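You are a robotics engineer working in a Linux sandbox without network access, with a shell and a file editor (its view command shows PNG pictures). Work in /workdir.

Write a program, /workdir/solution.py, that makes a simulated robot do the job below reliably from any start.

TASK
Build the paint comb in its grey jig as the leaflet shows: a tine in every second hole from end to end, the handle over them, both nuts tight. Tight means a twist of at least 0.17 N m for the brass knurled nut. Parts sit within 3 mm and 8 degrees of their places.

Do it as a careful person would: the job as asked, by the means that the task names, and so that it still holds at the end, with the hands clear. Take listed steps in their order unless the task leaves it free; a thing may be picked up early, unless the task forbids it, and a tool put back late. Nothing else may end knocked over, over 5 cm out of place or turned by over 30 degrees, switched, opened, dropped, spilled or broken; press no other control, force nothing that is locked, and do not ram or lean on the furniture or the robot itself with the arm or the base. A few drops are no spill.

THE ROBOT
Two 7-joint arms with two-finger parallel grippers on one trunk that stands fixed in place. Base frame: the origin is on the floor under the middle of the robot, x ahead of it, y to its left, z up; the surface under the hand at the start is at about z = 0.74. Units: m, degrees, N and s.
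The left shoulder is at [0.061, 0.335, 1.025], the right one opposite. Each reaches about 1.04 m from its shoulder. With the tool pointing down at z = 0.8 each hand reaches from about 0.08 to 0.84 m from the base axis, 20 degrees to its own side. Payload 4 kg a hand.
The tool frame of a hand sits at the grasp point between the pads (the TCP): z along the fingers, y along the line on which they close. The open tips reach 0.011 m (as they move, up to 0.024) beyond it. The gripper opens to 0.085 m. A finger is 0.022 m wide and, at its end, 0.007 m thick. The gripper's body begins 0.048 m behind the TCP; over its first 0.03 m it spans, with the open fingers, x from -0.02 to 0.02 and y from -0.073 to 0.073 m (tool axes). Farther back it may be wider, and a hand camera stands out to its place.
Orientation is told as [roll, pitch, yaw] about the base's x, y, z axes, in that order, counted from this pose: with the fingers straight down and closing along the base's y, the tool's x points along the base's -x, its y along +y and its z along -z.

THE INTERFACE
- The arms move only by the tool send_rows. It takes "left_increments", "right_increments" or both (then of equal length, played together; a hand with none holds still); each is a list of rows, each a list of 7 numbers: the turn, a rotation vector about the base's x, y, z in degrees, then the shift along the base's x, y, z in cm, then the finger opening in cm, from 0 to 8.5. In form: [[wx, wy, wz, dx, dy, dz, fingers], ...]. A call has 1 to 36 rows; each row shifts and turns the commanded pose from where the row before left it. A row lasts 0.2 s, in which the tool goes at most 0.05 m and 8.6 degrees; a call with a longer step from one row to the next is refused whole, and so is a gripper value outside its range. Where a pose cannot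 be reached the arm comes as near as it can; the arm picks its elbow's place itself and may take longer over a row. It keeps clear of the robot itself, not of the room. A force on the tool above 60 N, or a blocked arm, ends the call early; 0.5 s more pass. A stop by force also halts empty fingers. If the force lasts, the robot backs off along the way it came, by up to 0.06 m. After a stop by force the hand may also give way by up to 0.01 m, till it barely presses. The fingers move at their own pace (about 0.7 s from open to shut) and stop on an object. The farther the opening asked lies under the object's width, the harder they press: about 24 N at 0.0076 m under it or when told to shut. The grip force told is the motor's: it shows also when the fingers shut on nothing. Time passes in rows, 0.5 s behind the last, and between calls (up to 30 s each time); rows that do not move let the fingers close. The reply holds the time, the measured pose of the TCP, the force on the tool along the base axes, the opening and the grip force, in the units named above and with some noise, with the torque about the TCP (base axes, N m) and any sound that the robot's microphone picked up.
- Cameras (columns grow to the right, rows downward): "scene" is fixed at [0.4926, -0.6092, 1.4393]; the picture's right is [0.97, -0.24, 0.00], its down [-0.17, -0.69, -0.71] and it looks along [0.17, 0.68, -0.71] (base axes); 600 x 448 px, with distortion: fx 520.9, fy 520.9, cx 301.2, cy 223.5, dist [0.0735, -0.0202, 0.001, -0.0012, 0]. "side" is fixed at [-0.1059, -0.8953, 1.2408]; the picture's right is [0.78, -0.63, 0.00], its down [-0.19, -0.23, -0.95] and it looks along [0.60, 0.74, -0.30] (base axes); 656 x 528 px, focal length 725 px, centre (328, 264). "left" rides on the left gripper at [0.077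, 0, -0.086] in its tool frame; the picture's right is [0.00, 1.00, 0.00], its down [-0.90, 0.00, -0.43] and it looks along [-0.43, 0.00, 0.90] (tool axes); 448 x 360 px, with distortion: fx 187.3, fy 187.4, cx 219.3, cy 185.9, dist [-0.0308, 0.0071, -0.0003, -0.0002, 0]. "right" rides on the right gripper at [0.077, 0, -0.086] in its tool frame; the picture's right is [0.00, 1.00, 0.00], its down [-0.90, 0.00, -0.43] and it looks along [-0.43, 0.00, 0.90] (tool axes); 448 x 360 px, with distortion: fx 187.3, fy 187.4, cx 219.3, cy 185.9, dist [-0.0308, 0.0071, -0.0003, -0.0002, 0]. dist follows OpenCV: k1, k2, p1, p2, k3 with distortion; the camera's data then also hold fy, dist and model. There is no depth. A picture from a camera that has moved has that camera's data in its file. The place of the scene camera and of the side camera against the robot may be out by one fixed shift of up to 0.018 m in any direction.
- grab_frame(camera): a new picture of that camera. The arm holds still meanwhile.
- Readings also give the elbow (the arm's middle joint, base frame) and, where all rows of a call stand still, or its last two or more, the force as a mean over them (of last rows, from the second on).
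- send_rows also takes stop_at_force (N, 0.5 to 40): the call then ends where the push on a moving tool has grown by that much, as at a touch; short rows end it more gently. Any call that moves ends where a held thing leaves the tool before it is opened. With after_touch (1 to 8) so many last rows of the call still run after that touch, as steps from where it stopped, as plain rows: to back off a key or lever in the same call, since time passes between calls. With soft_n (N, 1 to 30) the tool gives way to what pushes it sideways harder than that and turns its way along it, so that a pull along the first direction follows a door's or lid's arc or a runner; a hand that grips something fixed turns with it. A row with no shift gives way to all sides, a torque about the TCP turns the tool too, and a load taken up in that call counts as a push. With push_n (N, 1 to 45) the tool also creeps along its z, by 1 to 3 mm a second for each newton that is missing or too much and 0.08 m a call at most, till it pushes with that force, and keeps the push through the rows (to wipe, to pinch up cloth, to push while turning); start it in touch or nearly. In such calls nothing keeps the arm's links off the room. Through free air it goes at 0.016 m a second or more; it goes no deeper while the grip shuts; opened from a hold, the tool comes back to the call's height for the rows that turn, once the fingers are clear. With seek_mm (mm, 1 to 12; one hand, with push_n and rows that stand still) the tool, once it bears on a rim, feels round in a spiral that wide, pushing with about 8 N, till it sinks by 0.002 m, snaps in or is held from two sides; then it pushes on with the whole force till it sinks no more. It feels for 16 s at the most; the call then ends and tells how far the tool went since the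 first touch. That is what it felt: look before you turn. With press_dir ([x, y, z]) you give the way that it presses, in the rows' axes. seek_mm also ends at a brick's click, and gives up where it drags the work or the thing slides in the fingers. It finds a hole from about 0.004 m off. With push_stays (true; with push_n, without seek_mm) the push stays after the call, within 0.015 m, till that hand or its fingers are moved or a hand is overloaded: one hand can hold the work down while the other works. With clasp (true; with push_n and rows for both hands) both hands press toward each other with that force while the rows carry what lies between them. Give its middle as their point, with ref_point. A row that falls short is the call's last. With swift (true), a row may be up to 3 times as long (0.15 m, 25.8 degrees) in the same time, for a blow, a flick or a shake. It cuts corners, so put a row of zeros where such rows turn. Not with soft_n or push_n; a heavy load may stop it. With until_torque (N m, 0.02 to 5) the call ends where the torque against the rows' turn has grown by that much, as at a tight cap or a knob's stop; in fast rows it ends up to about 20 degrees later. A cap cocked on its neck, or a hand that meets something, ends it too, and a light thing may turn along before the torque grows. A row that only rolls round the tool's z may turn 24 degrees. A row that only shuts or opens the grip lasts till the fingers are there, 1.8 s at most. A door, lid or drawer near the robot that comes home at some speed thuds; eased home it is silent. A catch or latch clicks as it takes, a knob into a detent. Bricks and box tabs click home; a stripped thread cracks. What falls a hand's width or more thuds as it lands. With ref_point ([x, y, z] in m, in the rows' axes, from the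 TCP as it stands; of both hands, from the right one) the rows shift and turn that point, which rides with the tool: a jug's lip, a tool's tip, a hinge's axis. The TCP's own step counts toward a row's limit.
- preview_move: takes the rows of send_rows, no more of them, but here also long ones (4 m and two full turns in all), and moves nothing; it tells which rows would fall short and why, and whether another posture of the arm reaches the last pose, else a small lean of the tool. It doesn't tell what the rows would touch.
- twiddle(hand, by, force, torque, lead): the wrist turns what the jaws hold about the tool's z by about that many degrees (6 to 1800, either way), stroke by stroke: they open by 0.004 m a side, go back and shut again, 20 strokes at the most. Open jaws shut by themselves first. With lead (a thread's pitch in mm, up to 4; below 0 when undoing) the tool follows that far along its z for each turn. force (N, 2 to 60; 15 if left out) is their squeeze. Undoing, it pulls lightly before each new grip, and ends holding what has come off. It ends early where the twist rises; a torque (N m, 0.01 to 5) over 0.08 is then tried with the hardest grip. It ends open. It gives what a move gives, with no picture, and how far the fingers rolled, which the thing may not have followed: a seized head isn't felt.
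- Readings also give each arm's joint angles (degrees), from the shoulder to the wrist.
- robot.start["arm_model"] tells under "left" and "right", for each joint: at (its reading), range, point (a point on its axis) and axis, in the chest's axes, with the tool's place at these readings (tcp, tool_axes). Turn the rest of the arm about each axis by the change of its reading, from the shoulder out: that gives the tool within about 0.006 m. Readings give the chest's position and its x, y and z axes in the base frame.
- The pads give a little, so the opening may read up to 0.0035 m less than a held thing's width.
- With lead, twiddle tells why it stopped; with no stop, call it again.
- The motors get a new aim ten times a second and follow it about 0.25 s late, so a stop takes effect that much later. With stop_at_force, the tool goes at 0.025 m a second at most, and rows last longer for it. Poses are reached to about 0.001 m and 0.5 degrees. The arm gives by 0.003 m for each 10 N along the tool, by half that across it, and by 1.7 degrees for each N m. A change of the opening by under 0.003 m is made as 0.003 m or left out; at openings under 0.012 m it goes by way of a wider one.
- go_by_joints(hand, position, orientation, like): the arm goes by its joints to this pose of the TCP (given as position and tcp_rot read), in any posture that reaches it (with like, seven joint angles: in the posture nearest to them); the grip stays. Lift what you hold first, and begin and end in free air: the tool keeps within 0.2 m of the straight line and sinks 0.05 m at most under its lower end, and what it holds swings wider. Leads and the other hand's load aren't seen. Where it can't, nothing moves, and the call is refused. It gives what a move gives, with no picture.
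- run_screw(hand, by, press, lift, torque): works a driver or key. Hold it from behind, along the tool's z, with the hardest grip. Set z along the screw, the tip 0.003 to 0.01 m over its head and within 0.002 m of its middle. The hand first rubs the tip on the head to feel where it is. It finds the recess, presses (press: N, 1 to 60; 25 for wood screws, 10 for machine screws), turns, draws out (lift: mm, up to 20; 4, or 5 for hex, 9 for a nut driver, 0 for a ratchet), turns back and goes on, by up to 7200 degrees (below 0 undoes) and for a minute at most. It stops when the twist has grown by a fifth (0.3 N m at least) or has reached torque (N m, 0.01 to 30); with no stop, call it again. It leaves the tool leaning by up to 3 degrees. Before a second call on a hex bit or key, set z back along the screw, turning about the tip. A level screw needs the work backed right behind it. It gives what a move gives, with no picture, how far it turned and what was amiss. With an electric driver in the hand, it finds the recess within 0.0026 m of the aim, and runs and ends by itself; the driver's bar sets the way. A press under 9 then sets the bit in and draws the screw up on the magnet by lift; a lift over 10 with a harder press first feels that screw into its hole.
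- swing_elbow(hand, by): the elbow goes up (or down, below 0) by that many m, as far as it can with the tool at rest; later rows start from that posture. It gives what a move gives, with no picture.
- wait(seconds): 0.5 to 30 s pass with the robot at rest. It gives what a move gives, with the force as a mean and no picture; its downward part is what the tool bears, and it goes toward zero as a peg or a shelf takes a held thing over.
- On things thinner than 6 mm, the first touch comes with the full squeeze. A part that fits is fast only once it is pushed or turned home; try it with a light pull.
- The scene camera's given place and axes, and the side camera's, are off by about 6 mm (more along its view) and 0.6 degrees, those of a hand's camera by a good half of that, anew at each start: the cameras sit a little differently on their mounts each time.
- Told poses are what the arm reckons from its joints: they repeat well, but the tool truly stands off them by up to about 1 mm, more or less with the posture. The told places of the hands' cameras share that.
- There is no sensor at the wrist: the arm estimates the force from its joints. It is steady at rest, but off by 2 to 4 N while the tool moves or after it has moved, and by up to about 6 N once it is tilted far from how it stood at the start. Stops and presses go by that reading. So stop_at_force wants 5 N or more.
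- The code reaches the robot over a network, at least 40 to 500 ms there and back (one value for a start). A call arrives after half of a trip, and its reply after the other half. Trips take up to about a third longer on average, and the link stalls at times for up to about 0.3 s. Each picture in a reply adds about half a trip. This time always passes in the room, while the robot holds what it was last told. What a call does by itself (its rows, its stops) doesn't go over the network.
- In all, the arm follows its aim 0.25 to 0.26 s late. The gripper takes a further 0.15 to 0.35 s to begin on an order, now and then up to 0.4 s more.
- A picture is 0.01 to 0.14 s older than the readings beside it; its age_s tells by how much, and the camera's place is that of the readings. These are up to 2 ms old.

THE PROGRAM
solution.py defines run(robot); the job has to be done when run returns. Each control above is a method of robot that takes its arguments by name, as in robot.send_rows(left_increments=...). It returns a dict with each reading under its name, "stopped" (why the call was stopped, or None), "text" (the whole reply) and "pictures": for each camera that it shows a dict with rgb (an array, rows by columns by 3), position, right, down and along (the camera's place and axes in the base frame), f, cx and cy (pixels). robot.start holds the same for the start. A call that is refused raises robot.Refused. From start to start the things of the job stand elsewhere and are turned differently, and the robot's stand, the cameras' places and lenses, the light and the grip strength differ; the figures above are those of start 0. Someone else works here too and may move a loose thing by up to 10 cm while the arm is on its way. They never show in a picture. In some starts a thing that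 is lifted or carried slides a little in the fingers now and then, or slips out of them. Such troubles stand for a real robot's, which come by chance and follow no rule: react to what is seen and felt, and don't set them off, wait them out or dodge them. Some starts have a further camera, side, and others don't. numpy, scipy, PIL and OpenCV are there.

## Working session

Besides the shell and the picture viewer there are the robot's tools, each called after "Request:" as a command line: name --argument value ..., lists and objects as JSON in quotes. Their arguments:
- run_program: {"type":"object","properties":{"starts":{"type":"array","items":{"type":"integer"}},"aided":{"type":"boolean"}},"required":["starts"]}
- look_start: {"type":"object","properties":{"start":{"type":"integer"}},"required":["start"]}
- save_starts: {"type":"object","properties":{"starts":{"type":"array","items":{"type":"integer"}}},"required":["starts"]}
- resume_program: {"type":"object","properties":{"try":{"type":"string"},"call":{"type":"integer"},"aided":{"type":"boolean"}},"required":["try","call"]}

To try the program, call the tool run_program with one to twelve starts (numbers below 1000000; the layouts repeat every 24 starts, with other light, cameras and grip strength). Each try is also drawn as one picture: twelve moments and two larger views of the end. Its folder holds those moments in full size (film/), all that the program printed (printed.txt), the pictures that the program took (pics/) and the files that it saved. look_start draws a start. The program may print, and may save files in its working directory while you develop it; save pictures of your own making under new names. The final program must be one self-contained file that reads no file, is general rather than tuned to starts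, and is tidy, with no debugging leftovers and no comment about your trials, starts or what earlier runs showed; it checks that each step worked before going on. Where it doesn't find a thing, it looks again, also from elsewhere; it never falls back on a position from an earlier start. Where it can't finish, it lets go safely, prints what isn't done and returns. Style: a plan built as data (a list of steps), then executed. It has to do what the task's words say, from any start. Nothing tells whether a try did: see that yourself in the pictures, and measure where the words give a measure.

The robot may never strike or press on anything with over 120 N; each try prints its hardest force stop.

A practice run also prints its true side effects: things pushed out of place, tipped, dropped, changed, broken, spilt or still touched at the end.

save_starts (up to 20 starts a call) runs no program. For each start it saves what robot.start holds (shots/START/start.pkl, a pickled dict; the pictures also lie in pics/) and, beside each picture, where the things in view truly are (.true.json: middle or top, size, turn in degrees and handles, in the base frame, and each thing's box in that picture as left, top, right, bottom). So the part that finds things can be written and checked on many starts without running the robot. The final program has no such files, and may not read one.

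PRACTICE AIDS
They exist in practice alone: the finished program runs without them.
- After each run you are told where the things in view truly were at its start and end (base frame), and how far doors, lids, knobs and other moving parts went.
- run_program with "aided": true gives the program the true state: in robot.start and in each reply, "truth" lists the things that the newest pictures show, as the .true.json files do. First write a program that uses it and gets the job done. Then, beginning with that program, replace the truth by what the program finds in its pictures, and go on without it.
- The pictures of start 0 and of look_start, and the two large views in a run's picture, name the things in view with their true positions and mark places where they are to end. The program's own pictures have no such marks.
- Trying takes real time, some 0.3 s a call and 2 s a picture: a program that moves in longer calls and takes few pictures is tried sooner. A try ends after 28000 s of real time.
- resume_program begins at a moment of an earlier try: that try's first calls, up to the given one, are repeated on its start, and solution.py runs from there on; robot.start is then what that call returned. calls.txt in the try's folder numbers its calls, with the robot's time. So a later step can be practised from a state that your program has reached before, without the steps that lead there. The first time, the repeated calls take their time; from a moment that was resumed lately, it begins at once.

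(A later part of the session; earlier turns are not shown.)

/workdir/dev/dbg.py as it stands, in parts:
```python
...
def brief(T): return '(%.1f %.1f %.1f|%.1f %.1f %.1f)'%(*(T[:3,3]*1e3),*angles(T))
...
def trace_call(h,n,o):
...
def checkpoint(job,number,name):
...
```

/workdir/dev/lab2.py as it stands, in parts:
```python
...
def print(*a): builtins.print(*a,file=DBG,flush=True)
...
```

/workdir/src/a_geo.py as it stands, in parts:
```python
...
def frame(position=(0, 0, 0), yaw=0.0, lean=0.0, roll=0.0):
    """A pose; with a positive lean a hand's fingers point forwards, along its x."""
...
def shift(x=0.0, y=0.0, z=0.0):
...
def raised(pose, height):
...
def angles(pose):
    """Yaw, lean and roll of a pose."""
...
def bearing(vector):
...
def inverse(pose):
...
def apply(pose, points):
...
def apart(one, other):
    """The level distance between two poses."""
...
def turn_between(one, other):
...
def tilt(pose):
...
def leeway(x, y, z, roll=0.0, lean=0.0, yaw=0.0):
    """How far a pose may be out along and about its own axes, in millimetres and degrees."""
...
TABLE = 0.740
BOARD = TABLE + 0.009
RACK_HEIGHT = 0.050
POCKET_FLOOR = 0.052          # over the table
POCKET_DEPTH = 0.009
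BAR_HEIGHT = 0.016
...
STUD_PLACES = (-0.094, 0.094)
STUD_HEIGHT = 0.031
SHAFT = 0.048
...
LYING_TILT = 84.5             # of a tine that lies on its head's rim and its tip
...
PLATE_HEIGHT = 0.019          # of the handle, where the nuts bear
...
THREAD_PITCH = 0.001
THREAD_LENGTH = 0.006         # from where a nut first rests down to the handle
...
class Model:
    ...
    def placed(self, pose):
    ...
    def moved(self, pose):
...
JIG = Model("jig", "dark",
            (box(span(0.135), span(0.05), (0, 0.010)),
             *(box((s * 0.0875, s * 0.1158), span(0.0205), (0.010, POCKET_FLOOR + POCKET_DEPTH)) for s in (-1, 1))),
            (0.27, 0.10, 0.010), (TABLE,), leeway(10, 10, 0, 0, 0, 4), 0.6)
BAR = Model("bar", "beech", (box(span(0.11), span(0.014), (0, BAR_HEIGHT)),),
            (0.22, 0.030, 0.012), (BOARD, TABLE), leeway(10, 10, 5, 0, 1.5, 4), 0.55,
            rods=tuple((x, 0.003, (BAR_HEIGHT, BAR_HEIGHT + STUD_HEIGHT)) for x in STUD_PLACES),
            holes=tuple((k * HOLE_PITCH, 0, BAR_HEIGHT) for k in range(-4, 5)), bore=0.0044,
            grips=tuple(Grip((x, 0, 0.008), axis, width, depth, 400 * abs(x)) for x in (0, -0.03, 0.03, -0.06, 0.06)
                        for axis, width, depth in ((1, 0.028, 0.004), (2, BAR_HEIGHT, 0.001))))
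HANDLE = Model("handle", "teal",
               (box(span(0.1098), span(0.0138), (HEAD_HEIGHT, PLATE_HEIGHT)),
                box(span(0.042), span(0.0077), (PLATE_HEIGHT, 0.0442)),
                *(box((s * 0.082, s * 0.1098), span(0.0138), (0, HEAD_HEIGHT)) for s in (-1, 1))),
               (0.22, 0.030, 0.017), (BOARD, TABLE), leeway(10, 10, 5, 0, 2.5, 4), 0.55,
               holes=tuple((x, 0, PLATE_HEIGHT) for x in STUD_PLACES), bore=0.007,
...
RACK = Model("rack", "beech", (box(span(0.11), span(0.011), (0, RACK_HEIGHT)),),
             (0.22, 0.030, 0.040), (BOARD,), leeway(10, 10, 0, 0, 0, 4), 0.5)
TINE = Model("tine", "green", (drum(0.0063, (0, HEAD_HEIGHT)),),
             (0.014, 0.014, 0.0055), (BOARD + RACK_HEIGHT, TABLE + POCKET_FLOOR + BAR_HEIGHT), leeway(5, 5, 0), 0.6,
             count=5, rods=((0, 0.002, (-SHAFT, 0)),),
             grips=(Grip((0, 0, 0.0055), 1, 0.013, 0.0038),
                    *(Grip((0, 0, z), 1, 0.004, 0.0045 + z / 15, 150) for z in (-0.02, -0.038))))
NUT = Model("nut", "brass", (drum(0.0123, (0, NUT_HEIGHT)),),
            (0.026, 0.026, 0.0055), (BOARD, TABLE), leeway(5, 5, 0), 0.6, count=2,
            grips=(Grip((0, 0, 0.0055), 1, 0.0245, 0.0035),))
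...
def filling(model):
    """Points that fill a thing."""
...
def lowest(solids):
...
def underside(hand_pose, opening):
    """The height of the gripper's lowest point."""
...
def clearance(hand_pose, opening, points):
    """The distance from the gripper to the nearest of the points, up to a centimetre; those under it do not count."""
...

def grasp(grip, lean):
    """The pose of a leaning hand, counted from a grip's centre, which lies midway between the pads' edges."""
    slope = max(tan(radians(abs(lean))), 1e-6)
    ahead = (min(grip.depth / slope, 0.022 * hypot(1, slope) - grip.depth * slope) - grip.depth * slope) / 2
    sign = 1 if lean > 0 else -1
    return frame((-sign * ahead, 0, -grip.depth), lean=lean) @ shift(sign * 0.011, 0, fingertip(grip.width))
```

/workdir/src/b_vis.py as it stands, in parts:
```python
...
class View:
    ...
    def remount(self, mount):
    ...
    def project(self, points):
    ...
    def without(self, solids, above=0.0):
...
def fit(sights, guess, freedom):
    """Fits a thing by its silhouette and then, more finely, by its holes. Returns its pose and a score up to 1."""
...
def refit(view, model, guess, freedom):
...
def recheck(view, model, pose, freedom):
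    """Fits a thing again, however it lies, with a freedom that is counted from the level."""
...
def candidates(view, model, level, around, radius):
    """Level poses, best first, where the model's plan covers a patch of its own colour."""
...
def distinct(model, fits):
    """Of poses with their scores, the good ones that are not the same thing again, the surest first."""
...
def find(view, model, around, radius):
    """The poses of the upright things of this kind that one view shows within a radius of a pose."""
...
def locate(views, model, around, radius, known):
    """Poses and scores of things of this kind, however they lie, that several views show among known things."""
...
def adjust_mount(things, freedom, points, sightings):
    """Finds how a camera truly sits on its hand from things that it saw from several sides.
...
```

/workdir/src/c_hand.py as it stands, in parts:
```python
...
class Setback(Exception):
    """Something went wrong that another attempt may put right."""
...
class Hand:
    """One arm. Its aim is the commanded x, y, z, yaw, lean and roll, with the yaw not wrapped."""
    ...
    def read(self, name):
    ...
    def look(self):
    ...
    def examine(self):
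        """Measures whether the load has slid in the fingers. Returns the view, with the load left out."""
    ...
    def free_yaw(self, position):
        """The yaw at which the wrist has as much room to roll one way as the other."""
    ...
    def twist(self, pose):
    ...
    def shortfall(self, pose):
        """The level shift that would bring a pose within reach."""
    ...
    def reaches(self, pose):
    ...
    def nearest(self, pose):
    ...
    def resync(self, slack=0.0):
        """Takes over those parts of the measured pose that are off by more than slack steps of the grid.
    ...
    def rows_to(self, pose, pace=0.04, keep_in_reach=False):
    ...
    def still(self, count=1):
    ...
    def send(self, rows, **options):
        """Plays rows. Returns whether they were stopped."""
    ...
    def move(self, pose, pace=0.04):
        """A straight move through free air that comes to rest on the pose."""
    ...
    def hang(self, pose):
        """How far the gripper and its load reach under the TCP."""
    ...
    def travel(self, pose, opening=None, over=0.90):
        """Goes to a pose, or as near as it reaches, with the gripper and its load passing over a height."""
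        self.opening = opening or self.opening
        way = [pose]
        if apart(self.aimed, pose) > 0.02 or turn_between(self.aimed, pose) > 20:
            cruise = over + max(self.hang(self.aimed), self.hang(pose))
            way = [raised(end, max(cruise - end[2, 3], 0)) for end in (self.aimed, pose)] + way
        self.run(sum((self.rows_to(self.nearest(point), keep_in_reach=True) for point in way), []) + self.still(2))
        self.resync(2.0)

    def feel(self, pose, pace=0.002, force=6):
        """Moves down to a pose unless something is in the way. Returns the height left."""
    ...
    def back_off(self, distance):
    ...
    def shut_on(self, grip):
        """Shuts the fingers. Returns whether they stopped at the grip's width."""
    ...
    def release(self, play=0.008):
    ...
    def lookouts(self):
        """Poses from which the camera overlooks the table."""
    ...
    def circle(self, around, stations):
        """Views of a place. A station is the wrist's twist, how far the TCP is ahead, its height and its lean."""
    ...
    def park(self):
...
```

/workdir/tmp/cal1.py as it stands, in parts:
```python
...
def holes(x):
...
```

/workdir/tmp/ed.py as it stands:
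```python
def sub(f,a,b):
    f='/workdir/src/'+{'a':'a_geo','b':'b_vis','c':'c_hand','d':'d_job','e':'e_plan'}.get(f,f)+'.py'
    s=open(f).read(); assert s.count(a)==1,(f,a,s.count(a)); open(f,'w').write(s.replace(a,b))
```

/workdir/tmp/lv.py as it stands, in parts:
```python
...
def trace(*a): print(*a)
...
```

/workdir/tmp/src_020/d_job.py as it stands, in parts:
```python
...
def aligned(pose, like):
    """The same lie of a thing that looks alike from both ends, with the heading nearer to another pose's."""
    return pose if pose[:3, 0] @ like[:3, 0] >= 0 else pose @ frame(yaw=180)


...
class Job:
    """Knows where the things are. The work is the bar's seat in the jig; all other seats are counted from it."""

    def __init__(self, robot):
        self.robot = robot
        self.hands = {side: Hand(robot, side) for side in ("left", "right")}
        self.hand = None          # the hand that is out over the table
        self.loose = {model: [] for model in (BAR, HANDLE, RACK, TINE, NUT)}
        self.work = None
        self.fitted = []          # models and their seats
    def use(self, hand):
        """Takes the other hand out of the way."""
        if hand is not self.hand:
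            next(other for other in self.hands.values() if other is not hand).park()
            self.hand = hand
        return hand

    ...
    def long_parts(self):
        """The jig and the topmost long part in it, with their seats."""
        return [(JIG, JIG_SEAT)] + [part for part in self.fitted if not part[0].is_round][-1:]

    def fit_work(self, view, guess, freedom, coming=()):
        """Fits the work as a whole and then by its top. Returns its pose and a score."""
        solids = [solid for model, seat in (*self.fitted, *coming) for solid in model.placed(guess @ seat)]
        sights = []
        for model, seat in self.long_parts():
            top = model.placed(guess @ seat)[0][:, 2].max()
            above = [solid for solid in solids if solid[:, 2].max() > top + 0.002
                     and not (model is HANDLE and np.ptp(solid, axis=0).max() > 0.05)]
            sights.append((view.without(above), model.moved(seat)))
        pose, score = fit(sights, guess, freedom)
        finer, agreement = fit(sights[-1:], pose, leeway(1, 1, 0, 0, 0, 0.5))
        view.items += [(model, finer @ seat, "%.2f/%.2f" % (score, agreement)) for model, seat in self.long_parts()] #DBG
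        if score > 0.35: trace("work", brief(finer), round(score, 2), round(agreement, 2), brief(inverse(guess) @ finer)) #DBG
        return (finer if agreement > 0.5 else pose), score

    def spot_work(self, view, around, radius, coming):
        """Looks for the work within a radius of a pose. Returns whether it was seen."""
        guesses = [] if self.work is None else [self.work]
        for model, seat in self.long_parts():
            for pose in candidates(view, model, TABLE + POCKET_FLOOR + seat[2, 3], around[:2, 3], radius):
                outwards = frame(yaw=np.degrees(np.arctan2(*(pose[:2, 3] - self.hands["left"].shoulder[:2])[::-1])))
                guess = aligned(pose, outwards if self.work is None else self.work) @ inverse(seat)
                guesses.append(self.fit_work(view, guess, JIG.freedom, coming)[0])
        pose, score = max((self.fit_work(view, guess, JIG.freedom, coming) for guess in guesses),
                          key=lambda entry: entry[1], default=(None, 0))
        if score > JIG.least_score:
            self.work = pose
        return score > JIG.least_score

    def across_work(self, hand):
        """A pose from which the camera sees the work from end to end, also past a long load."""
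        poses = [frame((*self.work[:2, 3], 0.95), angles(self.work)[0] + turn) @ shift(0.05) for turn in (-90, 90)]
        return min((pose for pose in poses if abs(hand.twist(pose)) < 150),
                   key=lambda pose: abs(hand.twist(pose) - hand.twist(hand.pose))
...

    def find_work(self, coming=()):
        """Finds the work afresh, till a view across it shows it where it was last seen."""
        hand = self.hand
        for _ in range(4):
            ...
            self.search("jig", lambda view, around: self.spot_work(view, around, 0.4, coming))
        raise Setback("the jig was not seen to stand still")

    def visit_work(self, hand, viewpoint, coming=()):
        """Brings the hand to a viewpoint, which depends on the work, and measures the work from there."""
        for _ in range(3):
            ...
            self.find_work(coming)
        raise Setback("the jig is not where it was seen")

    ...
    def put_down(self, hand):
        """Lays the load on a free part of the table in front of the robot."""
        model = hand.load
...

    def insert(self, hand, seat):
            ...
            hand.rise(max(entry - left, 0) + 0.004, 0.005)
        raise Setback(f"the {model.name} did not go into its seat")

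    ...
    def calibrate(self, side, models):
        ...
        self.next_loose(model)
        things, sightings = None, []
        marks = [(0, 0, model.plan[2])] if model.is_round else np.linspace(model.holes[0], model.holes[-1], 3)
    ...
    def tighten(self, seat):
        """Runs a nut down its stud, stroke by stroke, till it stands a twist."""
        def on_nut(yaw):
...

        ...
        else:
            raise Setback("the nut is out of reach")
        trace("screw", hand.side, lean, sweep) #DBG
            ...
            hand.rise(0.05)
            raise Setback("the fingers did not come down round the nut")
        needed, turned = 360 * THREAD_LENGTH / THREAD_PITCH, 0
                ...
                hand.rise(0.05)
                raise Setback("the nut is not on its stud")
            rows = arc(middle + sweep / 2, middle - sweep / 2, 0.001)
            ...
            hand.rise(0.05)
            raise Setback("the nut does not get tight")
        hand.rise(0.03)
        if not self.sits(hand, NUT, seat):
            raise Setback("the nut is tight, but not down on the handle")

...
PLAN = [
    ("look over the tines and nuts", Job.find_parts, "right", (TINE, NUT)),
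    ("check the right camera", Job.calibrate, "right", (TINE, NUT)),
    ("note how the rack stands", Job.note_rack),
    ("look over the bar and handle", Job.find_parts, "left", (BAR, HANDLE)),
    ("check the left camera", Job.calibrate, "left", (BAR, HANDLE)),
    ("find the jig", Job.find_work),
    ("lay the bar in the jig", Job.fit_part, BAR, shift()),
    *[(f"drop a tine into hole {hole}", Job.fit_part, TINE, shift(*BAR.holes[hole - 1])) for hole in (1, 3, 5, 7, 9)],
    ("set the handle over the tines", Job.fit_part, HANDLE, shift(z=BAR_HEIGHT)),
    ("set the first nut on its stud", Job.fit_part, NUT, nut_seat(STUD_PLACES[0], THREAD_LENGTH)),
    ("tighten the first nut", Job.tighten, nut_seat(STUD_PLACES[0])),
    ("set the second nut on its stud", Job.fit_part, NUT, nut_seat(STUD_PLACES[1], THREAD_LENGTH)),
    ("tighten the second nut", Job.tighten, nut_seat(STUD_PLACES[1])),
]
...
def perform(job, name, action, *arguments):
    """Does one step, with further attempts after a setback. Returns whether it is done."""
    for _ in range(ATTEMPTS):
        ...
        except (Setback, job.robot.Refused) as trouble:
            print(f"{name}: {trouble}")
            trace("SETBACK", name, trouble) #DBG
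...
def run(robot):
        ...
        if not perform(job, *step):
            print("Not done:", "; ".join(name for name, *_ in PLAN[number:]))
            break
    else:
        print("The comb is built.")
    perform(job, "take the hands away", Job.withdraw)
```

```bash
cd /workdir && python - <<'E'
exec(open('tmp/ed.py').read())
sub('c','''        self.opening = opening or self.opening
        way = [pose]
        if apart(self.aimed, pose) > 0.02 or turn_between(self.aimed, pose) > 20:
            cruise = over + max(self.hang(self.aimed), self.hang(pose))
            way = [raised(end, max(cruise - end[2, 3], 0)) for end in (self.aimed, pose)] + way
        self.run(sum((self.rows_to(self.nearest(point), keep_in_reach=True) for point in way), []) + self.still(2))
        self.resync(2.0)
''','''        way = [self.aimed, pose, pose]
        if apart(self.aimed, pose) > 0.02 or turn_between(self.aimed, pose) > 20:
            cruise = over + max(self.hang(self.aimed), self.hang(pose))
            way[:2] = [raised(end, max(cruise - end[2, 3], 0)) for end in way[:2]]
        rows = []
        for point in way:
            rows += self.rows_to(self.nearest(point), keep_in_reach=True)
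            self.opening = opening or self.opening
        self.run(rows + self.still(2))
        self.resync(2.0)
''')
sub('a','''def grasp(grip, lean):''','''@lru_cache(maxsize=None)
def grasp(grip, lean):''')
E
cat > src/d_plan.py <<'E'
# ------------------------------------------------------------------ choosing grips

PLAY = 0.014                  # how much wider than a thing the fingers come down on it
STEEPEST = 70                 # tilt of a hand


def probes(step_x, step_y, count):
    """Offsets on a grid, the nearest first; those along x count as nearer."""
    grid = sorted(product(range(-5, 6), range(-3, 4)), key=lambda k: k[0] ** 2 + 3 * k[1] ** 2)
    return [shift(i * step_x, j * step_y) for i, j in grid[:count]]


@dataclass(frozen=True)
class Fitting:
    """How a part goes into its seat."""
    entry: float              # how far it is lowered past the rim
    fall: float               # how far it falls from there when it is let go
    slack: float              # by how much the lowering may stop short
    spots: list               # where it is tried, counted from the seat


FITTINGS = {BAR: Fitting(POCKET_DEPTH, 0, 0.0035, probes(0.002, 0.0013, 15)),
            TINE: Fitting(SHAFT - 0.012, 0.012, 0.024, probes(0.0014, 0.0013, 33)),
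            HANDLE: Fitting(STUD_HEIGHT, 0, 0.005, probes(0.002, 0.0013, 15)),
            NUT: Fitting(STUD_HEIGHT - PLATE_HEIGHT - THREAD_LENGTH, 0, 0.003, probes(0.004, 0.003, 5))}


@dataclass
class Hold:
    """A way to take a thing."""
    cost: float
    hand: Hand
    grip: Grip
    opening: float
    pose: np.ndarray          # of the hand


def steepness(pose):
    return tilt(pose) / 2 + (tilt(pose) / 15) ** 2


def holds(hand, model, thing):
    """The ways to take a thing as it lies. A round one may be taken askew; it then turns in the fingers."""
    for grip in model.grips:
        if model.is_round:
            lines = [frame(yaw=bearing(thing[:2, 2]) + turn)[:3, 1] for turn in range(0, 360, 15)]
        else:
            lines = [sign * thing[:3, grip.axis] for sign in (1, -1)]
        for line in lines:
            skew = abs(line @ thing[:3, 2]) * model.is_round
            if skew < 0.8 and abs(line[2]) < 0.75:
                base = frame(apply(thing, grip.centre), bearing(line) - 90, 0, degrees(asin(line[2])))
                cost = grip.cost + (30 + 100 * skew) * (skew > 0.1)
                for lean in range(-65, 66, 5):
                    pose = base @ grasp(grip, lean)
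                    yield Hold(cost + steepness(pose), hand, grip, round(grip.width + PLAY + 0.03 * skew, 3), pose)


def in_hand(model, thing, hand_pose):
    """A thing's pose in a hand's frame; a round thing is counted as spun till its y is along the hand's."""
    held = inverse(hand_pose) @ thing
    return held @ frame(yaw=bearing(held[1, :2]) - 90) if model.is_round else held


def stance(hand, pose, opening, rise, points):
    """The cost of having a hand at a pose, and rising from there, among these points of things."""
    if tilt(pose) > STEEPEST or not (hand.reaches(pose) and hand.reaches(raised(pose, rise))):
        return np.inf
    room = 1000 * clearance(pose, opening, points)
    return (hand.twist(pose) / 50) ** 2 + 0.25 * (10 - room) ** 2 if room > 1 else np.inf


def seatings(model, seat, held):
    """The poses, with their costs, in which a thing that is held so can be let go in its seat."""
    if abs(held[1, 2]) > 0.1:
        return []
    poses = [raised(seat, FITTINGS[model].fall) @ frame(yaw=turn) for turn in range(0, 360, 15 if model.is_round else 180)]
    return [(steepness(pose @ inverse(held)), pose) for pose in poses]


def restings(model, held, opening, work, points):
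    """The poses, with their costs, in which a thing that is held so can be let go on the table near the robot.

    A tine is laid across the robot's front. Other things are stood upright, or tipped so that they fall upright.
    """
    if model is TINE:
        attitudes = [(0, frame(lean=sign * LYING_TILT)) for sign in (1, -1)]
    else:
        attitudes = [(abs(tip), frame(lean=tip) if model is NUT else frame(roll=tip))
                     for tip in (*range(-40, 41, 5), -125, 125)]
    choices = []
    for cost, attitude in attitudes + [(200, shift(*-held[:3, 3]) @ held)]:
        hand_pose = attitude @ inverse(held)
        bottom = lowest(model.placed(attitude))
        drop = max(bottom - underside(hand_pose, opening), 0)
        if tilt(hand_pose) < STEEPEST:
            middle = apply(attitude, filling(model).mean(0))
            choices.append((cost + 3000 * drop + steepness(hand_pose) / 2, shift(*-middle[:2], drop - bottom) @ attitude))
    plan, goals = cKDTree(points[:, :2]), []
    for (cost, pose), yaw in product(sorted(choices, key=lambda choice: choice[0])[:2],
                                     range(90, 450, 180 if model is TINE else 45)):
        pose = frame(yaw=yaw) @ pose
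        footprint = apply(pose, filling(model))[:, :2]
        for aside in (0, -0.07, 0.07, -0.14, 0.14):
            spot = np.array([max(0.40, NEAR_EDGE - footprint[:, 0].min()), work[1, 3] + aside])
            room = 1000 * plan.query(footprint + spot, distance_upper_bound=0.06)[0].min()
            if room > 10:
                goals.append((cost + 50 * abs(aside) + 0.01 * max(60 - room, 0) ** 2, shift(*spot, TABLE) @ pose))
    return goals


E
cat > src/e_job.py <<'E'
# ------------------------------------------------------------------ the job

JIG_SEAT = shift(z=-POCKET_FLOOR)
TIGHT = 0.21                  # N m
CALIBRATING = ((-125, 0, 0.90, 20), (-45, 0.07, 0.93, -20), (35, 0, 0.89, 0), (110, 0.05, 0.94, 0))
SURVEYING = tuple((twist, -0.075, 0.89, 0) for twist in (-135, -45, 45, 135))


def aligned(pose, like):
    """The same lie of a thing that looks alike from both ends, with the heading nearer to another pose's."""
    return pose if pose[:3, 0] @ like[:3, 0] >= 0 else pose @ frame(yaw=180)


def agrees(one, other, distance, turn):
    return apart(one, other) < distance and turn_between(one, other) < turn


def in_seat(model, pose, seat):
    off = inverse(seat) @ aligned(pose, seat)
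    ends = np.zeros((1, 3)) if model.is_round else np.outer(STUD_PLACES, (1, 0, 0))
    return abs(apply(off, ends) - ends).max() < 0.0035 and tilt(off) < 10


class Job:
    """Knows where the things are. The work is the bar's seat in the jig; all other seats are counted from it."""

    def __init__(self, robot):
        self.robot = robot
        self.hands = {side: Hand(robot, side) for side in ("left", "right")}
        self.hand = None          # the hand that is out over the table
        self.work = None
        self.fitted = []          # models and their seats
        self.loose = {model: [] for model in (BAR, HANDLE, RACK, TINE, NUT)}
        self.lost = {}            # for a model, a place that wants a close look
        self.failed = []          # poses of a hand at which a grip came to nothing

    def use(self, hand):
        """Takes the other hand out of the way."""
        if hand is not self.hand:
            next(other for other in self.hands.values() if other is not hand).park()
            self.hand = hand
        return hand

    def things(self, but=()):
        things = [(model, pose) for model, poses in self.loose.items() for pose in poses
                  if not any(pose is other for other in but)]
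        if self.work is not None:
            things += [(model, self.work @ seat) for model, seat in [(JIG, JIG_SEAT)] + self.fitted]
        return things

    def points(self, but=()):
        return np.vstack([apply(pose, filling(model)) for model, pose in self.things(but)] + [np.zeros(3)])

    def skyline(self):
        """A height at which a load passes over everything."""
        return self.points()[:, 2].max() + 0.015

    def forget(self, model, thing):
        self.loose[model] = [pose for pose in self.loose[model] if pose is not thing]

    def recover(self, trouble):
        for hand in self.hands.values():
            hand.resync()
        if isinstance(trouble, Slip):
            self.lost[trouble.model] = trouble.pose

    # Finding the loose things

    def calibrate(self, hand, model, things):
        """Finds how a camera sits on its hand, from four views of these things. Returns the views, if they agree."""
        middle = frame(np.mean([pose[:3, 3] for pose in things], axis=0))
        views = hand.circle(middle, CALIBRATING)
        things, sightings = find(views[0], model, middle, 0.2) or things, []
        marks = [(0, 0, model.plan[2])] if model.is_round else np.linspace(model.holes[0], model.holes[-1], 3)
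        for view, (number, thing) in product(views, enumerate(things)):
            pose, score = refit(view, model, thing, 1.4 * model.freedom)
            view.items.append((model, pose, "%.2f" % score)) #DBG
            if score > 0.45:
                sightings.append((view, number, view.project(apply(pose, marks))))
        if len({view for view, _, _ in sightings}) < len(views):
            trace("sightings", len(sightings)) #DBG
            return None
        mount, things, miss = adjust_mount(things, leeway(20, 20, 10, 0, 2, 5), marks, sightings)
        level = min(model.levels, key=lambda level: abs(level - things[0][2, 3]))
        if all(abs(thing[2, 3] - level) < 0.004 and tilt(thing) < 1 for thing in things):
            things = [frame((*thing[:2, 3], level), angles(thing)[0]) for thing in things]
            mount, _, miss = adjust_mount(things, leeway(20, 20, 0.5, 0, 0.2, 5), marks, sightings)
        trace("mount", hand.side, brief(mount), round(miss, 2), len(sightings), model.name, brief(things[0])) #DBG
        if miss > 0.7:
            return None
        hand.mount = mount
        for view in views:
            view.remount(mount)
        return views

    def take_stock(self, views, model, place):
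        """Brings what is known of one kind of thing round a place up to date. Returns whether none is missing."""
        before, wanted = self.loose[model], model.count - sum(other is model for other, _ in self.fitted)
        others = cKDTree(self.points(before))
        fits = [(pose, score) for pose, score in locate(views, model, place, 0.22, self.things(before))
                if lowest(model.placed(pose)) < BOARD + 0.008 or others.query(apply(pose, filling(model)))[0].min() < 0.01]
        outer = [pose for pose in before if apart(pose, place) > 0.12]
        unmoved = [pose for pose in outer if any(apart(pose, other) < 0.01 for other, _ in fits)]
        fits = [(pose, score) for pose, score in fits if all(apart(pose, other) > 0.01 for other in unmoved)]
        unseen = [pose for pose in outer if not any(pose is other for other in unmoved)]
        self.loose[model] = (unmoved + distinct(model, fits) + unseen)[:wanted]
        complete = len(self.loose[model]) == wanted
        vague = [pose for pose, score in fits if score > (model.least_score if complete else 0.25)
                 and apart(pose, place) > 0.07 and (score < 0.7 or tilt(pose) > 5)]
        if vague and model is not RACK:
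            self.lost[model] = min(vague, key=lambda pose: apart(pose, place))
        trace("stock", model.name, [brief(pose) for pose in self.loose[model]], "vague" * len(vague)) #DBG
        return complete

    def search(self, model):
        """Looks from four sides where a thing was lost, and then at other places till none is missing."""
        start = self.lost.get(model, self.work)
        places = sorted((frame((x, y, TABLE)) for x in (0.45, 0.69) for y in (-0.27, 0, 0.27, 0.54)),
                        key=lambda place: -apart(place, start))
        for _ in range(10):
            if model not in self.lost and not places:
                break
            place = self.lost.pop(model) if model in self.lost else places.pop()
            hand = min(self.hands.values(), key=lambda hand: apart(place, frame(hand.shoulder)) - 0.08 * (hand is self.hand))
            views = self.use(hand).circle(place, SURVEYING)
            if all(apart(rack, place) < 0.17 for rack in self.loose[RACK]):
                self.take_stock(views, RACK, place)
            if self.take_stock(views, model, place) and model not in self.lost:
                break
        if not self.loose[model]:
            raise Setback(f"no {model.name} was found")

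    # Finding the work

    def long_parts(self):
        """The jig and the topmost long part in it, with their seats."""
        return [(JIG, JIG_SEAT)] + [part for part in self.fitted if not part[0].is_round][-1:]

    def fit_work(self, view, guess, freedom, coming=()):
        """Fits the work as a whole and then by its top. Returns its pose and a score."""
        solids = [solid for model, seat in (*self.fitted, *coming) for solid in model.placed(guess @ seat)]
        sights = []
        for model, seat in self.long_parts():
            top = model.placed(guess @ seat)[0][:, 2].max()
            above = [solid for solid in solids if not (model is HANDLE and np.ptp(solid, axis=0).max() > 0.05)]
            sights.append((view.without(above, top + 0.002), model.moved(seat)))
        pose, score = fit(sights, guess, freedom)
        finer, agreement = fit(sights[-1:], pose, leeway(1, 1, 0, 0, 0, 0.5))
        view.items += [(model, finer @ seat, "%.2f/%.2f" % (score, agreement)) for model, seat in self.long_parts()] #DBG
        if score > 0.35: trace("work", brief(finer), round(score, 2), round(agreement, 2), brief(inverse(guess) @ finer)) #DBG
        return (finer if agreement > 0.5 else pose), score

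    def spot_work(self, view, around, radius, coming):
        """Looks for the work within a radius of a pose. Returns whether it was seen."""
        guesses = [] if self.work is None else [self.work]
        for model, seat in self.long_parts():
            for pose in candidates(view, model, TABLE + POCKET_FLOOR + seat[2, 3], around[:2, 3], radius):
                outwards = frame(yaw=bearing(pose[:3, 3] - self.hands["left"].shoulder))
                guess = aligned(pose, outwards if self.work is None else self.work) @ inverse(seat)
                guesses.append(self.fit_work(view, guess, JIG.freedom, coming)[0])
        pose, score = max((self.fit_work(view, guess, JIG.freedom, coming) for guess in guesses),
                          key=lambda entry: entry[1], default=(None, 0))
        if score > JIG.least_score:
            self.work = pose
        return score > JIG.least_score

    def scan_for_work(self, coming):
        """Looks from above, and then from one place after another, till the work is seen."""
        hand = self.hand
        ways = [(hand, pose) for pose in hand.lookouts()]
        ways.insert(0, (hand, frame((hand.aim[0] - 0.05, hand.aim[1], 1.0), angles(ways[0][1])[0])))
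        if not hand.load:
            ways += [(other, pose) for other in self.hands.values() if other is not hand for pose in other.lookouts()]
        for hand, pose in ways:
            self.use(hand).travel(pose, None if hand.load else 0.085)
            if self.spot_work(hand.examine(), hand.pose, 0.4, coming):
                return
        raise Setback("the jig was not found")

    def across_work(self, hand):
        """A pose from which the camera sees the work from end to end, also past a long load."""
        poses = [frame((*self.work[:2, 3], 0.95), angles(self.work)[0] + turn) @ shift(0.05) for turn in (-90, 90)]
        return min((pose for pose in poses if abs(hand.twist(pose)) < 150),
                   key=lambda pose: abs(hand.twist(pose) - hand.twist(hand.pose))
                   + 3000 * np.linalg.norm(hand.shortfall(pose)))

    def find_work(self, coming=()):
        """Finds the work afresh, till a view across it shows it where it was last seen."""
        hand = self.hand
        for _ in range(4):
            before = self.work
            if before is not None:
                self.use(hand).travel(self.across_work(hand))
                if self.spot_work(hand.examine(), before, 0.13, coming):
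                    if agrees(self.work, before, 0.03, 15):
                        return
                    continue
            self.scan_for_work(coming)
        raise Setback("the jig was not seen to stand still")

    def visit_work(self, hand, viewpoint, coming=()):
        """Brings the hand to a viewpoint, which depends on the work, and measures the work from there."""
        for _ in range(3):
            self.use(hand).travel(viewpoint(), over=self.skyline() if hand.load else 0.87)
            view = hand.examine()
            pose, score = self.fit_work(view, self.work, leeway(3, 3, 0, 0, 0, 1), coming)
            if score > 0.4 and agrees(pose, self.work, 0.006, 2):
                if self.fitted:   # from so near, the bare jig shows only one of its ends
                    self.work = pose
                return view
            self.find_work(coming)
        raise Setback("the jig is not where it was seen")

    # Planning

    def manages(self, hand, pose):
        return tilt(pose) < 20 or self.use(hand).manages(pose)

    def ending(self, hand, model, held, width, seat, points):
        """The cost and the pose of the best way to let go of a load in a seat or, with no seat, on the table."""
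        opening = round(width + PLAY, 3)
        goals = restings(model, held, opening, self.work, points) if seat is None else seatings(model, self.work @ seat, held)
        rise = 0.03 if seat is None else FITTINGS[model].entry + 0.01
        goals = [(cost + stance(hand, pose @ inverse(held), opening, rise, points), pose) for cost, pose in goals]
        return next(((cost, pose) for cost, pose in sorted(goals, key=lambda goal: goal[0])
                     if cost < np.inf and self.manages(hand, pose @ inverse(held))), (np.inf, None))

    def plan(self, model, thing, seat):
        """The best hold on a thing with which it can be brought to a seat or, with no seat, to the table."""
        options = [hold for hand in self.hands.values() for hold in holds(hand, model, thing)]
        for hold in options:
            hold.cost += 3 * (hold.hand is not self.hand) + 30 * sum(agrees(hold.pose, pose, 0.03, 30) for pose in self.failed)
        here, there, floor = self.points(), self.points([thing]), lowest(model.placed(thing))
        best, least, limit, endings = None, np.inf, np.inf, {}
        for hold in sorted(options, key=lambda hold: hold.cost):
            if hold.cost > limit:
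                break
            held = in_hand(model, thing, hold.pose)
            key = hold.hand, tuple(held.round(3).ravel())
            if endings.get(key) == np.inf or underside(hold.pose, hold.opening) < floor + 0.001:
                continue
            cost = hold.cost + stance(hold.hand, hold.pose, hold.opening, FITTINGS[model].entry + 0.02, here)
            if cost < limit:
                if key not in endings:
                    endings[key] = self.ending(hold.hand, model, held, hold.grip.width, seat, there)[0]
                if cost + endings[key] < least and self.manages(hold.hand, hold.pose):
                    best, least, limit = hold, cost + endings[key], min(limit, cost + 15)
        trace("plan", model.name, brief(thing), "relay" * (seat is None), round(least, 1), best and (best.hand.side, brief(best.pose), best.grip.centre)) #DBG
        return best

    # Handling

    def pick(self, model, thing, hold, trusted):
        """Comes down on a thing, grips and lifts it. One that is not trusted to lie there must be seen first."""
        def sighted(reach, turn):
            view = hand.look().without(others, above=apply(thing, model.middle)[2] + 0.015)
            freedom = leeway(reach, reach, 0) if model.is_round else leeway(reach, reach, reach / 4, 0, 0, turn)
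            seen, score = recheck(view, model, pose @ held, freedom)
            trace("sighted", model.name, brief(seen), round(score, 2), "off", brief(inverse(pose) @ seen @ inverse(held))) #DBG
            view.items.append((model, seen, "%.2f" % score)) #DBG
            return seen @ inverse(held) if score > 0.45 and agrees(seen, pose @ held, 0.002 * reach, 3 * turn) else None

        hand, pose, held = self.use(hold.hand), hold.pose, in_hand(model, thing, hold.pose)
        self.forget(model, thing)
        self.lost[model] = thing
        others = [solid for other, place in self.things() for solid in other.placed(place)]
        hand.travel(pose @ shift(z=max(0.045, 0.87 - pose[2, 3])), hold.opening)
        seen = sighted(4, 1.5)
        if seen is None and not trusted:
            raise Setback(f"the {model.name} is not where it was seen")
        pose = pose if seen is None else seen
        hand.move(hand.nearest(pose @ shift(z=0.035)))
        hand.feel(pose, 0.004)
        seen = sighted(2, 0.7)
        pose = pose if seen is None else seen
        off = abs((inverse(hand.pose) @ pose)[:3, 3])
        there = np.all(off < (0.007, 0.004, 0.004))
        if there and np.any(off[:2] > (0.0015, 0.001)):
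            hand.move(pose)
        if not (there and hand.shut_on(hold.grip)):
            self.failed.append(pose)
            hand.opening = hold.opening
            hand.run(hand.still())
            hand.back_off(0.05)
            raise Setback(f"the fingers did not shut on the {model.name}")
        del self.lost[model]
        off = inverse(hand.pose) @ pose
        hand.load, hand.held = model, frame(off[:3, 3] * (1, 0, 1), lean=angles(off)[1]) @ held
        self.lift(hand)

    def lift(self, hand):
        """Takes the load up; one that lies under the bar is first drawn out from there."""
        load = apply(inverse(self.work) @ hand.pose @ hand.held, filling(hand.load))
        if self.fitted and load[:, 2].max() < 0.005 and np.all(abs(load[:, :2]) < (0.11, 0.02), axis=1).any():
            side = np.sign((inverse(self.work) @ hand.pose @ shift(z=0.05))[1, 3])
            hand.rise(0.008)
            hand.feel(hand.nearest(shift(*(0.075 * side * self.work[:3, 1])) @ hand.aimed), 0.005, force=10)
        upright = tilt(hand.pose @ hand.held) < 20 and hand.load is TINE
        hand.rise(SHAFT + 0.008 if upright else 0.035, 0.012)

    def put_down(self, hand):
        """Lays the load on a free part of the table in front of the robot."""
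        model = hand.load
        rest = self.ending(hand, model, hand.held, hand.width, None, self.points())[1]
        if rest is None:
            rest = hand.pose @ hand.held
            rest = raised(rest, TABLE - lowest(model.placed(rest)))
        else:
            hand.travel(raised(rest @ inverse(hand.held), 0.025), over=self.skyline())
        trace("rest", brief(rest), brief(rest @ inverse(hand.held))) #DBG
        hand.feel(raised(rest @ inverse(hand.held), -0.001), 0.003)
        self.lost[model] = hand.pose @ hand.held @ shift(*model.middle)
        hand.rise(0.001)
        hand.release()
        hand.back_off(0.05)

    def insert(self, hand, seat):
        """Lowers the load into its seat, trying one spot after another, and lets go of it there."""
        def goal(spot=np.eye(4)):
            return self.work @ ending @ spot @ inverse(hand.held)

        def viewpoint():
            nonlocal ending
            pose = self.ending(hand, model, hand.held, hand.width, seat, self.points())[1]
            if pose is None:
                self.put_down(hand)
                raise Setback(f"the {model.name} has to be gripped anew")
            ending = inverse(self.work) @ pose
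            if model.is_round:
                return raised(goal(), fitting.entry + 0.014)
            return min((raised(goal(shift(y=aside)), fitting.entry + 0.03) for aside in (-0.04, 0.04)),
                       key=lambda pose: apart(pose, frame(hand.shoulder)))

        model, fitting, ending = hand.load, FITTINGS[hand.load], None
        for attempt, spot in enumerate(fitting.spots):
            if attempt % (11 if model is TINE else 3) == 0:
                self.visit_work(hand, viewpoint)
                if not model.is_round:
                    hand.move(raised(goal(spot), fitting.entry + 0.008))
                    hand.examine()
            hand.move(raised(goal(spot), fitting.entry + (0.007 if attempt == 0 else 0.004)))
            trace("aim", model.name, attempt, "off", brief(inverse(self.work @ ending) @ hand.pose @ hand.held)) #DBG
            left = self.sink(hand, goal(spot), fitting)
            trace("sunk", model.name, round(left * 1000, 1)) #DBG
            if left < -0.0035:
                break
            if left < fitting.slack:
                hand.resync()
                hand.rise(0.001)
                hand.release()
                hand.rise(0.03)
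                return
            if model is TINE and abs(left - fitting.entry) < 0.008:
                hand.held = inverse(hand.pose) @ raised(hand.pose @ hand.held, fitting.entry - left)
            hand.rise(max(fitting.entry - left, 0) + 0.004, 0.005)
        hand.rise(fitting.entry + 0.01, 0.005)
        self.put_down(hand)
        self.find_work()
        raise Setback(f"the {model.name} did not go into its seat")

    @staticmethod
    def sink(hand, goal, fitting):
        """Lowers the load as far as it goes. Returns the height by which the hand stays above its goal."""
        def left():
            return hand.pose[2, 3] - goal[2, 3]

        if hand.load is not NUT and hand.feel(raised(goal, fitting.entry - 0.005), 0.0015) > 0.002:
            return left()
        if fitting.entry > 0.02:
            hand.feel(goal if fitting.fall else raised(goal, 0.004), 0.004, force=8)
        if not fitting.fall:
            hand.feel(raised(goal, -0.006), force=8)
        if hand.load is NUT and fitting.slack < left() < fitting.entry + 0.006:
            hand.send(hand.still(4), push_n=8, seek_mm=4, press_dir=[0, 0, -1])
            hand.resync()
        return left()

    def sits(self, hand, model, seat):
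        """Whether pictures show a part in its seat."""
        def viewpoint():
            if model.is_round:
                return frame((*(self.work @ seat)[:2, 3], 0.90), *hand.aim[3:5])
            return self.across_work(hand)

        views = [self.visit_work(hand, viewpoint, [(model, seat)])]
        goal, freedom = self.work @ seat, leeway(3, 3, 0)
        if model is not TINE:
            views += hand.circle(goal, SURVEYING[1::2])
            freedom = leeway(3, 3, 4) if model.is_round else leeway(4, 3, 4, 0, 1.5, 1)
        pose, score = fit([(view.without(BAR.placed(self.work)[1:] if model is HANDLE else []), model) for view in views],
                          goal, freedom)
        trace("sits", model.name, brief(inverse(goal) @ pose), round(score, 2)) #DBG
        for view in views: view.items.append((model, pose, "%.2f" % score)) #DBG
        return score > 0.45 and in_seat(model, pose, goal)

    # The steps

    def look_over(self, side, gauges, models):
        """Checks a camera on the first of these gauges that serves, and notes the things on that side."""
        hand = self.use(self.hands[side])
        for lookout in hand.lookouts():
            hand.travel(lookout, 0.085)
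            view = hand.look()
            for gauge in gauges:
                things = find(view, gauge, lookout, 0.3)
                views = things and self.calibrate(hand, gauge, things)
                if views:
                    for model in models:
                        self.take_stock(views, model, frame(np.mean([pose[:3, 3] for pose in things], axis=0)))
                    return
        raise Setback("nothing was seen to stand still")

    def fit_part(self, model, seat):
        if not self.hand.load:
            trusted = model in self.lost or not self.loose[model]
            if trusted:
                self.search(model)
            thing = min(self.loose[model], key=lambda pose: apart(pose, self.work @ seat))
            if in_seat(model, thing, self.work @ seat):
                self.forget(model, thing)
                self.fitted.append((model, seat))
                return
            hold = self.plan(model, thing, seat) or self.plan(model, thing, None)
            if hold is None:
                self.lost[model] = thing
                raise Setback(f"no hand can get at the {model.name}")
            self.pick(model, thing, hold, trusted)
        self.insert(self.hand, seat)
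        self.lost[model] = self.work @ seat
        if not self.sits(self.hand, model, seat):
            raise Setback(f"the {model.name} is not seen in its seat")
        del self.lost[model]
        self.fitted.append((model, seat))

    def tighten(self, seat):
        """Runs a nut down its stud, stroke by stroke, till it stands a twist."""
        def on_nut(yaw):
            return frame(axis + grip.centre, yaw) @ grasp(grip, lean)

        def arc(first, last, drop):
            count = int(np.ceil(abs(last - first) / (8 if lean else 20)))
            return sum((hand.rows_to(raised(on_nut(first + (last - first) * k / count), -drop * k / count))
                        for k in range(1, count + 1)), [])

        def viewpoint():
            nonlocal axis, middle
            axis = (self.work @ seat)[:3, 3]
            middle = hand.free_yaw(axis)
            return raised(on_nut(middle + sweep / 2), 0.05)

        def give_up(why):
            hand.release()
            hand.rise(0.05)
            self.fitted.pop()
            self.lost[NUT] = self.work @ seat
            raise Setback(why)

        if self.fitted[-1][0] is not NUT or apart(self.fitted[-1][1], seat) > 0.01:
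            self.fit_part(NUT, raised(seat, THREAD_LENGTH))
        grip, axis, middle = NUT.grips[0], (self.work @ seat)[:3, 3], 0
        for (lean, sweep), hand in product(((0, 280), (-8, 120), (-12, 120), (-16, 120), (-20, 120), (-25, 100), (-30, 80)),
                                           sorted(self.hands.values(), key=lambda hand: hand is not self.hand)):
            if all(hand.reaches(on_nut(hand.free_yaw(axis) + k * sweep / 2)) for k in (-1, 0, 1)):
                break
        else:
            raise Setback("the nut is out of reach")
        trace("screw", hand.side, lean, sweep) #DBG
        hand.width = grip.width
        hand.opening = grip.width + PLAY
        self.visit_work(hand, viewpoint)
        viewpoint()
        if hand.feel(on_nut(middle + sweep / 2), 0.004) > 0.003:
            hand.rise(0.05)
            raise Setback("the fingers did not come down round the nut")
        needed, turned = 360 * THREAD_LENGTH / THREAD_PITCH, 0
        while turned < needed + 1500:
            height = THREAD_LENGTH * max(1 - turned / needed, 0)
            seen, score = refit(hand.look(), NUT, frame(axis + (0, 0, height)), leeway(3, 3, 0))
            trace("nut", turned, brief(inverse(frame(axis)) @ seen), round(score, 2)) #DBG
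            if score > 0.4:
                axis = axis + 0.6 * np.r_[seen[:2, 3] - axis[:2], 0]
            hand.move(on_nut(middle + sweep / 2))
            if not hand.shut_on(grip):
                hand.width = grip.width
                give_up("the nut is not on its stud")
            rows = arc(middle + sweep / 2, middle - sweep / 2, 0.001)
            turned += sweep
            hand.opening = grip.width + 0.009
            checking = turned > needed + 100
            hand.run(rows + hand.still() + arc(middle - sweep / 2, middle + (15 if checking else sweep / 2), 0))
            if checking:
                hand.reading = self.robot.twiddle(hand=hand.side, by=30, force=30, torque=TIGHT, lead=1)
                trace_call(hand, 0, {}) #DBG
                hand.resync()
                if "twist" in (hand.reading["stopped"] or ""):
                    break
                hand.run(hand.rows_to(on_nut(hand.aim[3])) + arc(hand.aim[3], middle + sweep / 2, 0))
        else:
            hand.rise(0.05)
            raise Setback("the nut does not get tight")
        hand.rise(0.03)
        if not self.sits(hand, NUT, seat):
            raise Setback("the nut is tight, but not down on the handle")
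        self.fitted[-1] = NUT, seat

    def withdraw(self):
        for hand in self.hands.values():
            if hand.load:
                self.put_down(hand)
            hand.park()


def nut_seat(place, height=0.0):
    return shift(place, 0, BAR_HEIGHT + PLATE_HEIGHT + height)


PLAN = [
    ("look over the tines and nuts", Job.look_over, "right", (TINE, NUT), (RACK, TINE, NUT)),
    ("look over the bar and handle", Job.look_over, "left", (BAR, HANDLE), (HANDLE, BAR)),
    ("find the jig", Job.find_work),
    ("lay the bar in the jig", Job.fit_part, BAR, shift()),
    *[(f"put a tine into hole {hole}", Job.fit_part, TINE, shift(*BAR.holes[hole - 1])) for hole in (1, 3, 5, 7, 9)],
    ("set the handle over the tines", Job.fit_part, HANDLE, shift(z=BAR_HEIGHT)),
    ("set the first nut on its stud", Job.fit_part, NUT, nut_seat(STUD_PLACES[0], THREAD_LENGTH)),
    ("tighten the first nut", Job.tighten, nut_seat(STUD_PLACES[0])),
    ("set the second nut on its stud", Job.fit_part, NUT, nut_seat(STUD_PLACES[1], THREAD_LENGTH)),
    ("tighten the second nut", Job.tighten, nut_seat(STUD_PLACES[1])),
]
ATTEMPTS = 12


def perform(job, name, action, *arguments):
    """Does one step, with further attempts after a setback. Returns whether it is done."""
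    for _ in range(ATTEMPTS):
        try:
            action(job, *arguments)
            return True
        except (Setback, job.robot.Refused) as trouble:
            print(f"{name}: {trouble}")
            trace("SETBACK", name, trouble) #DBG
            job.recover(trouble)
    return False


def run(robot):
    job = Job(robot)
    for number, step in enumerate(PLAN):
        if not checkpoint(job, number, step[0]): continue #DBG
        if not perform(job, *step):
            print("Not done:", "; ".join(name for name, *_ in PLAN[number:]))
            break
    else:
        print("The comb is built.")
    perform(job, "take the hands away", Job.withdraw)
E
rm src/d_job.py
sed -i "s/{'a':'a_geo','b':'b_vis','c':'c_hand','d':'d_job','e':'e_plan'}/{'a':'a_geo','b':'b_vis','c':'c_hand','d':'d_plan','e':'e_job'}/" tmp/ed.py
python - <<'E'
exec(open('/workdir/tmp/ed.py').read())
sub('a','''BOARD = TABLE + 0.009
''','''BOARD = TABLE + 0.009
NEAR_EDGE = 0.345             # nothing is laid on the table nearer to the robot than this
''')
E
python build.py dev
```

```text
1682 lines
```

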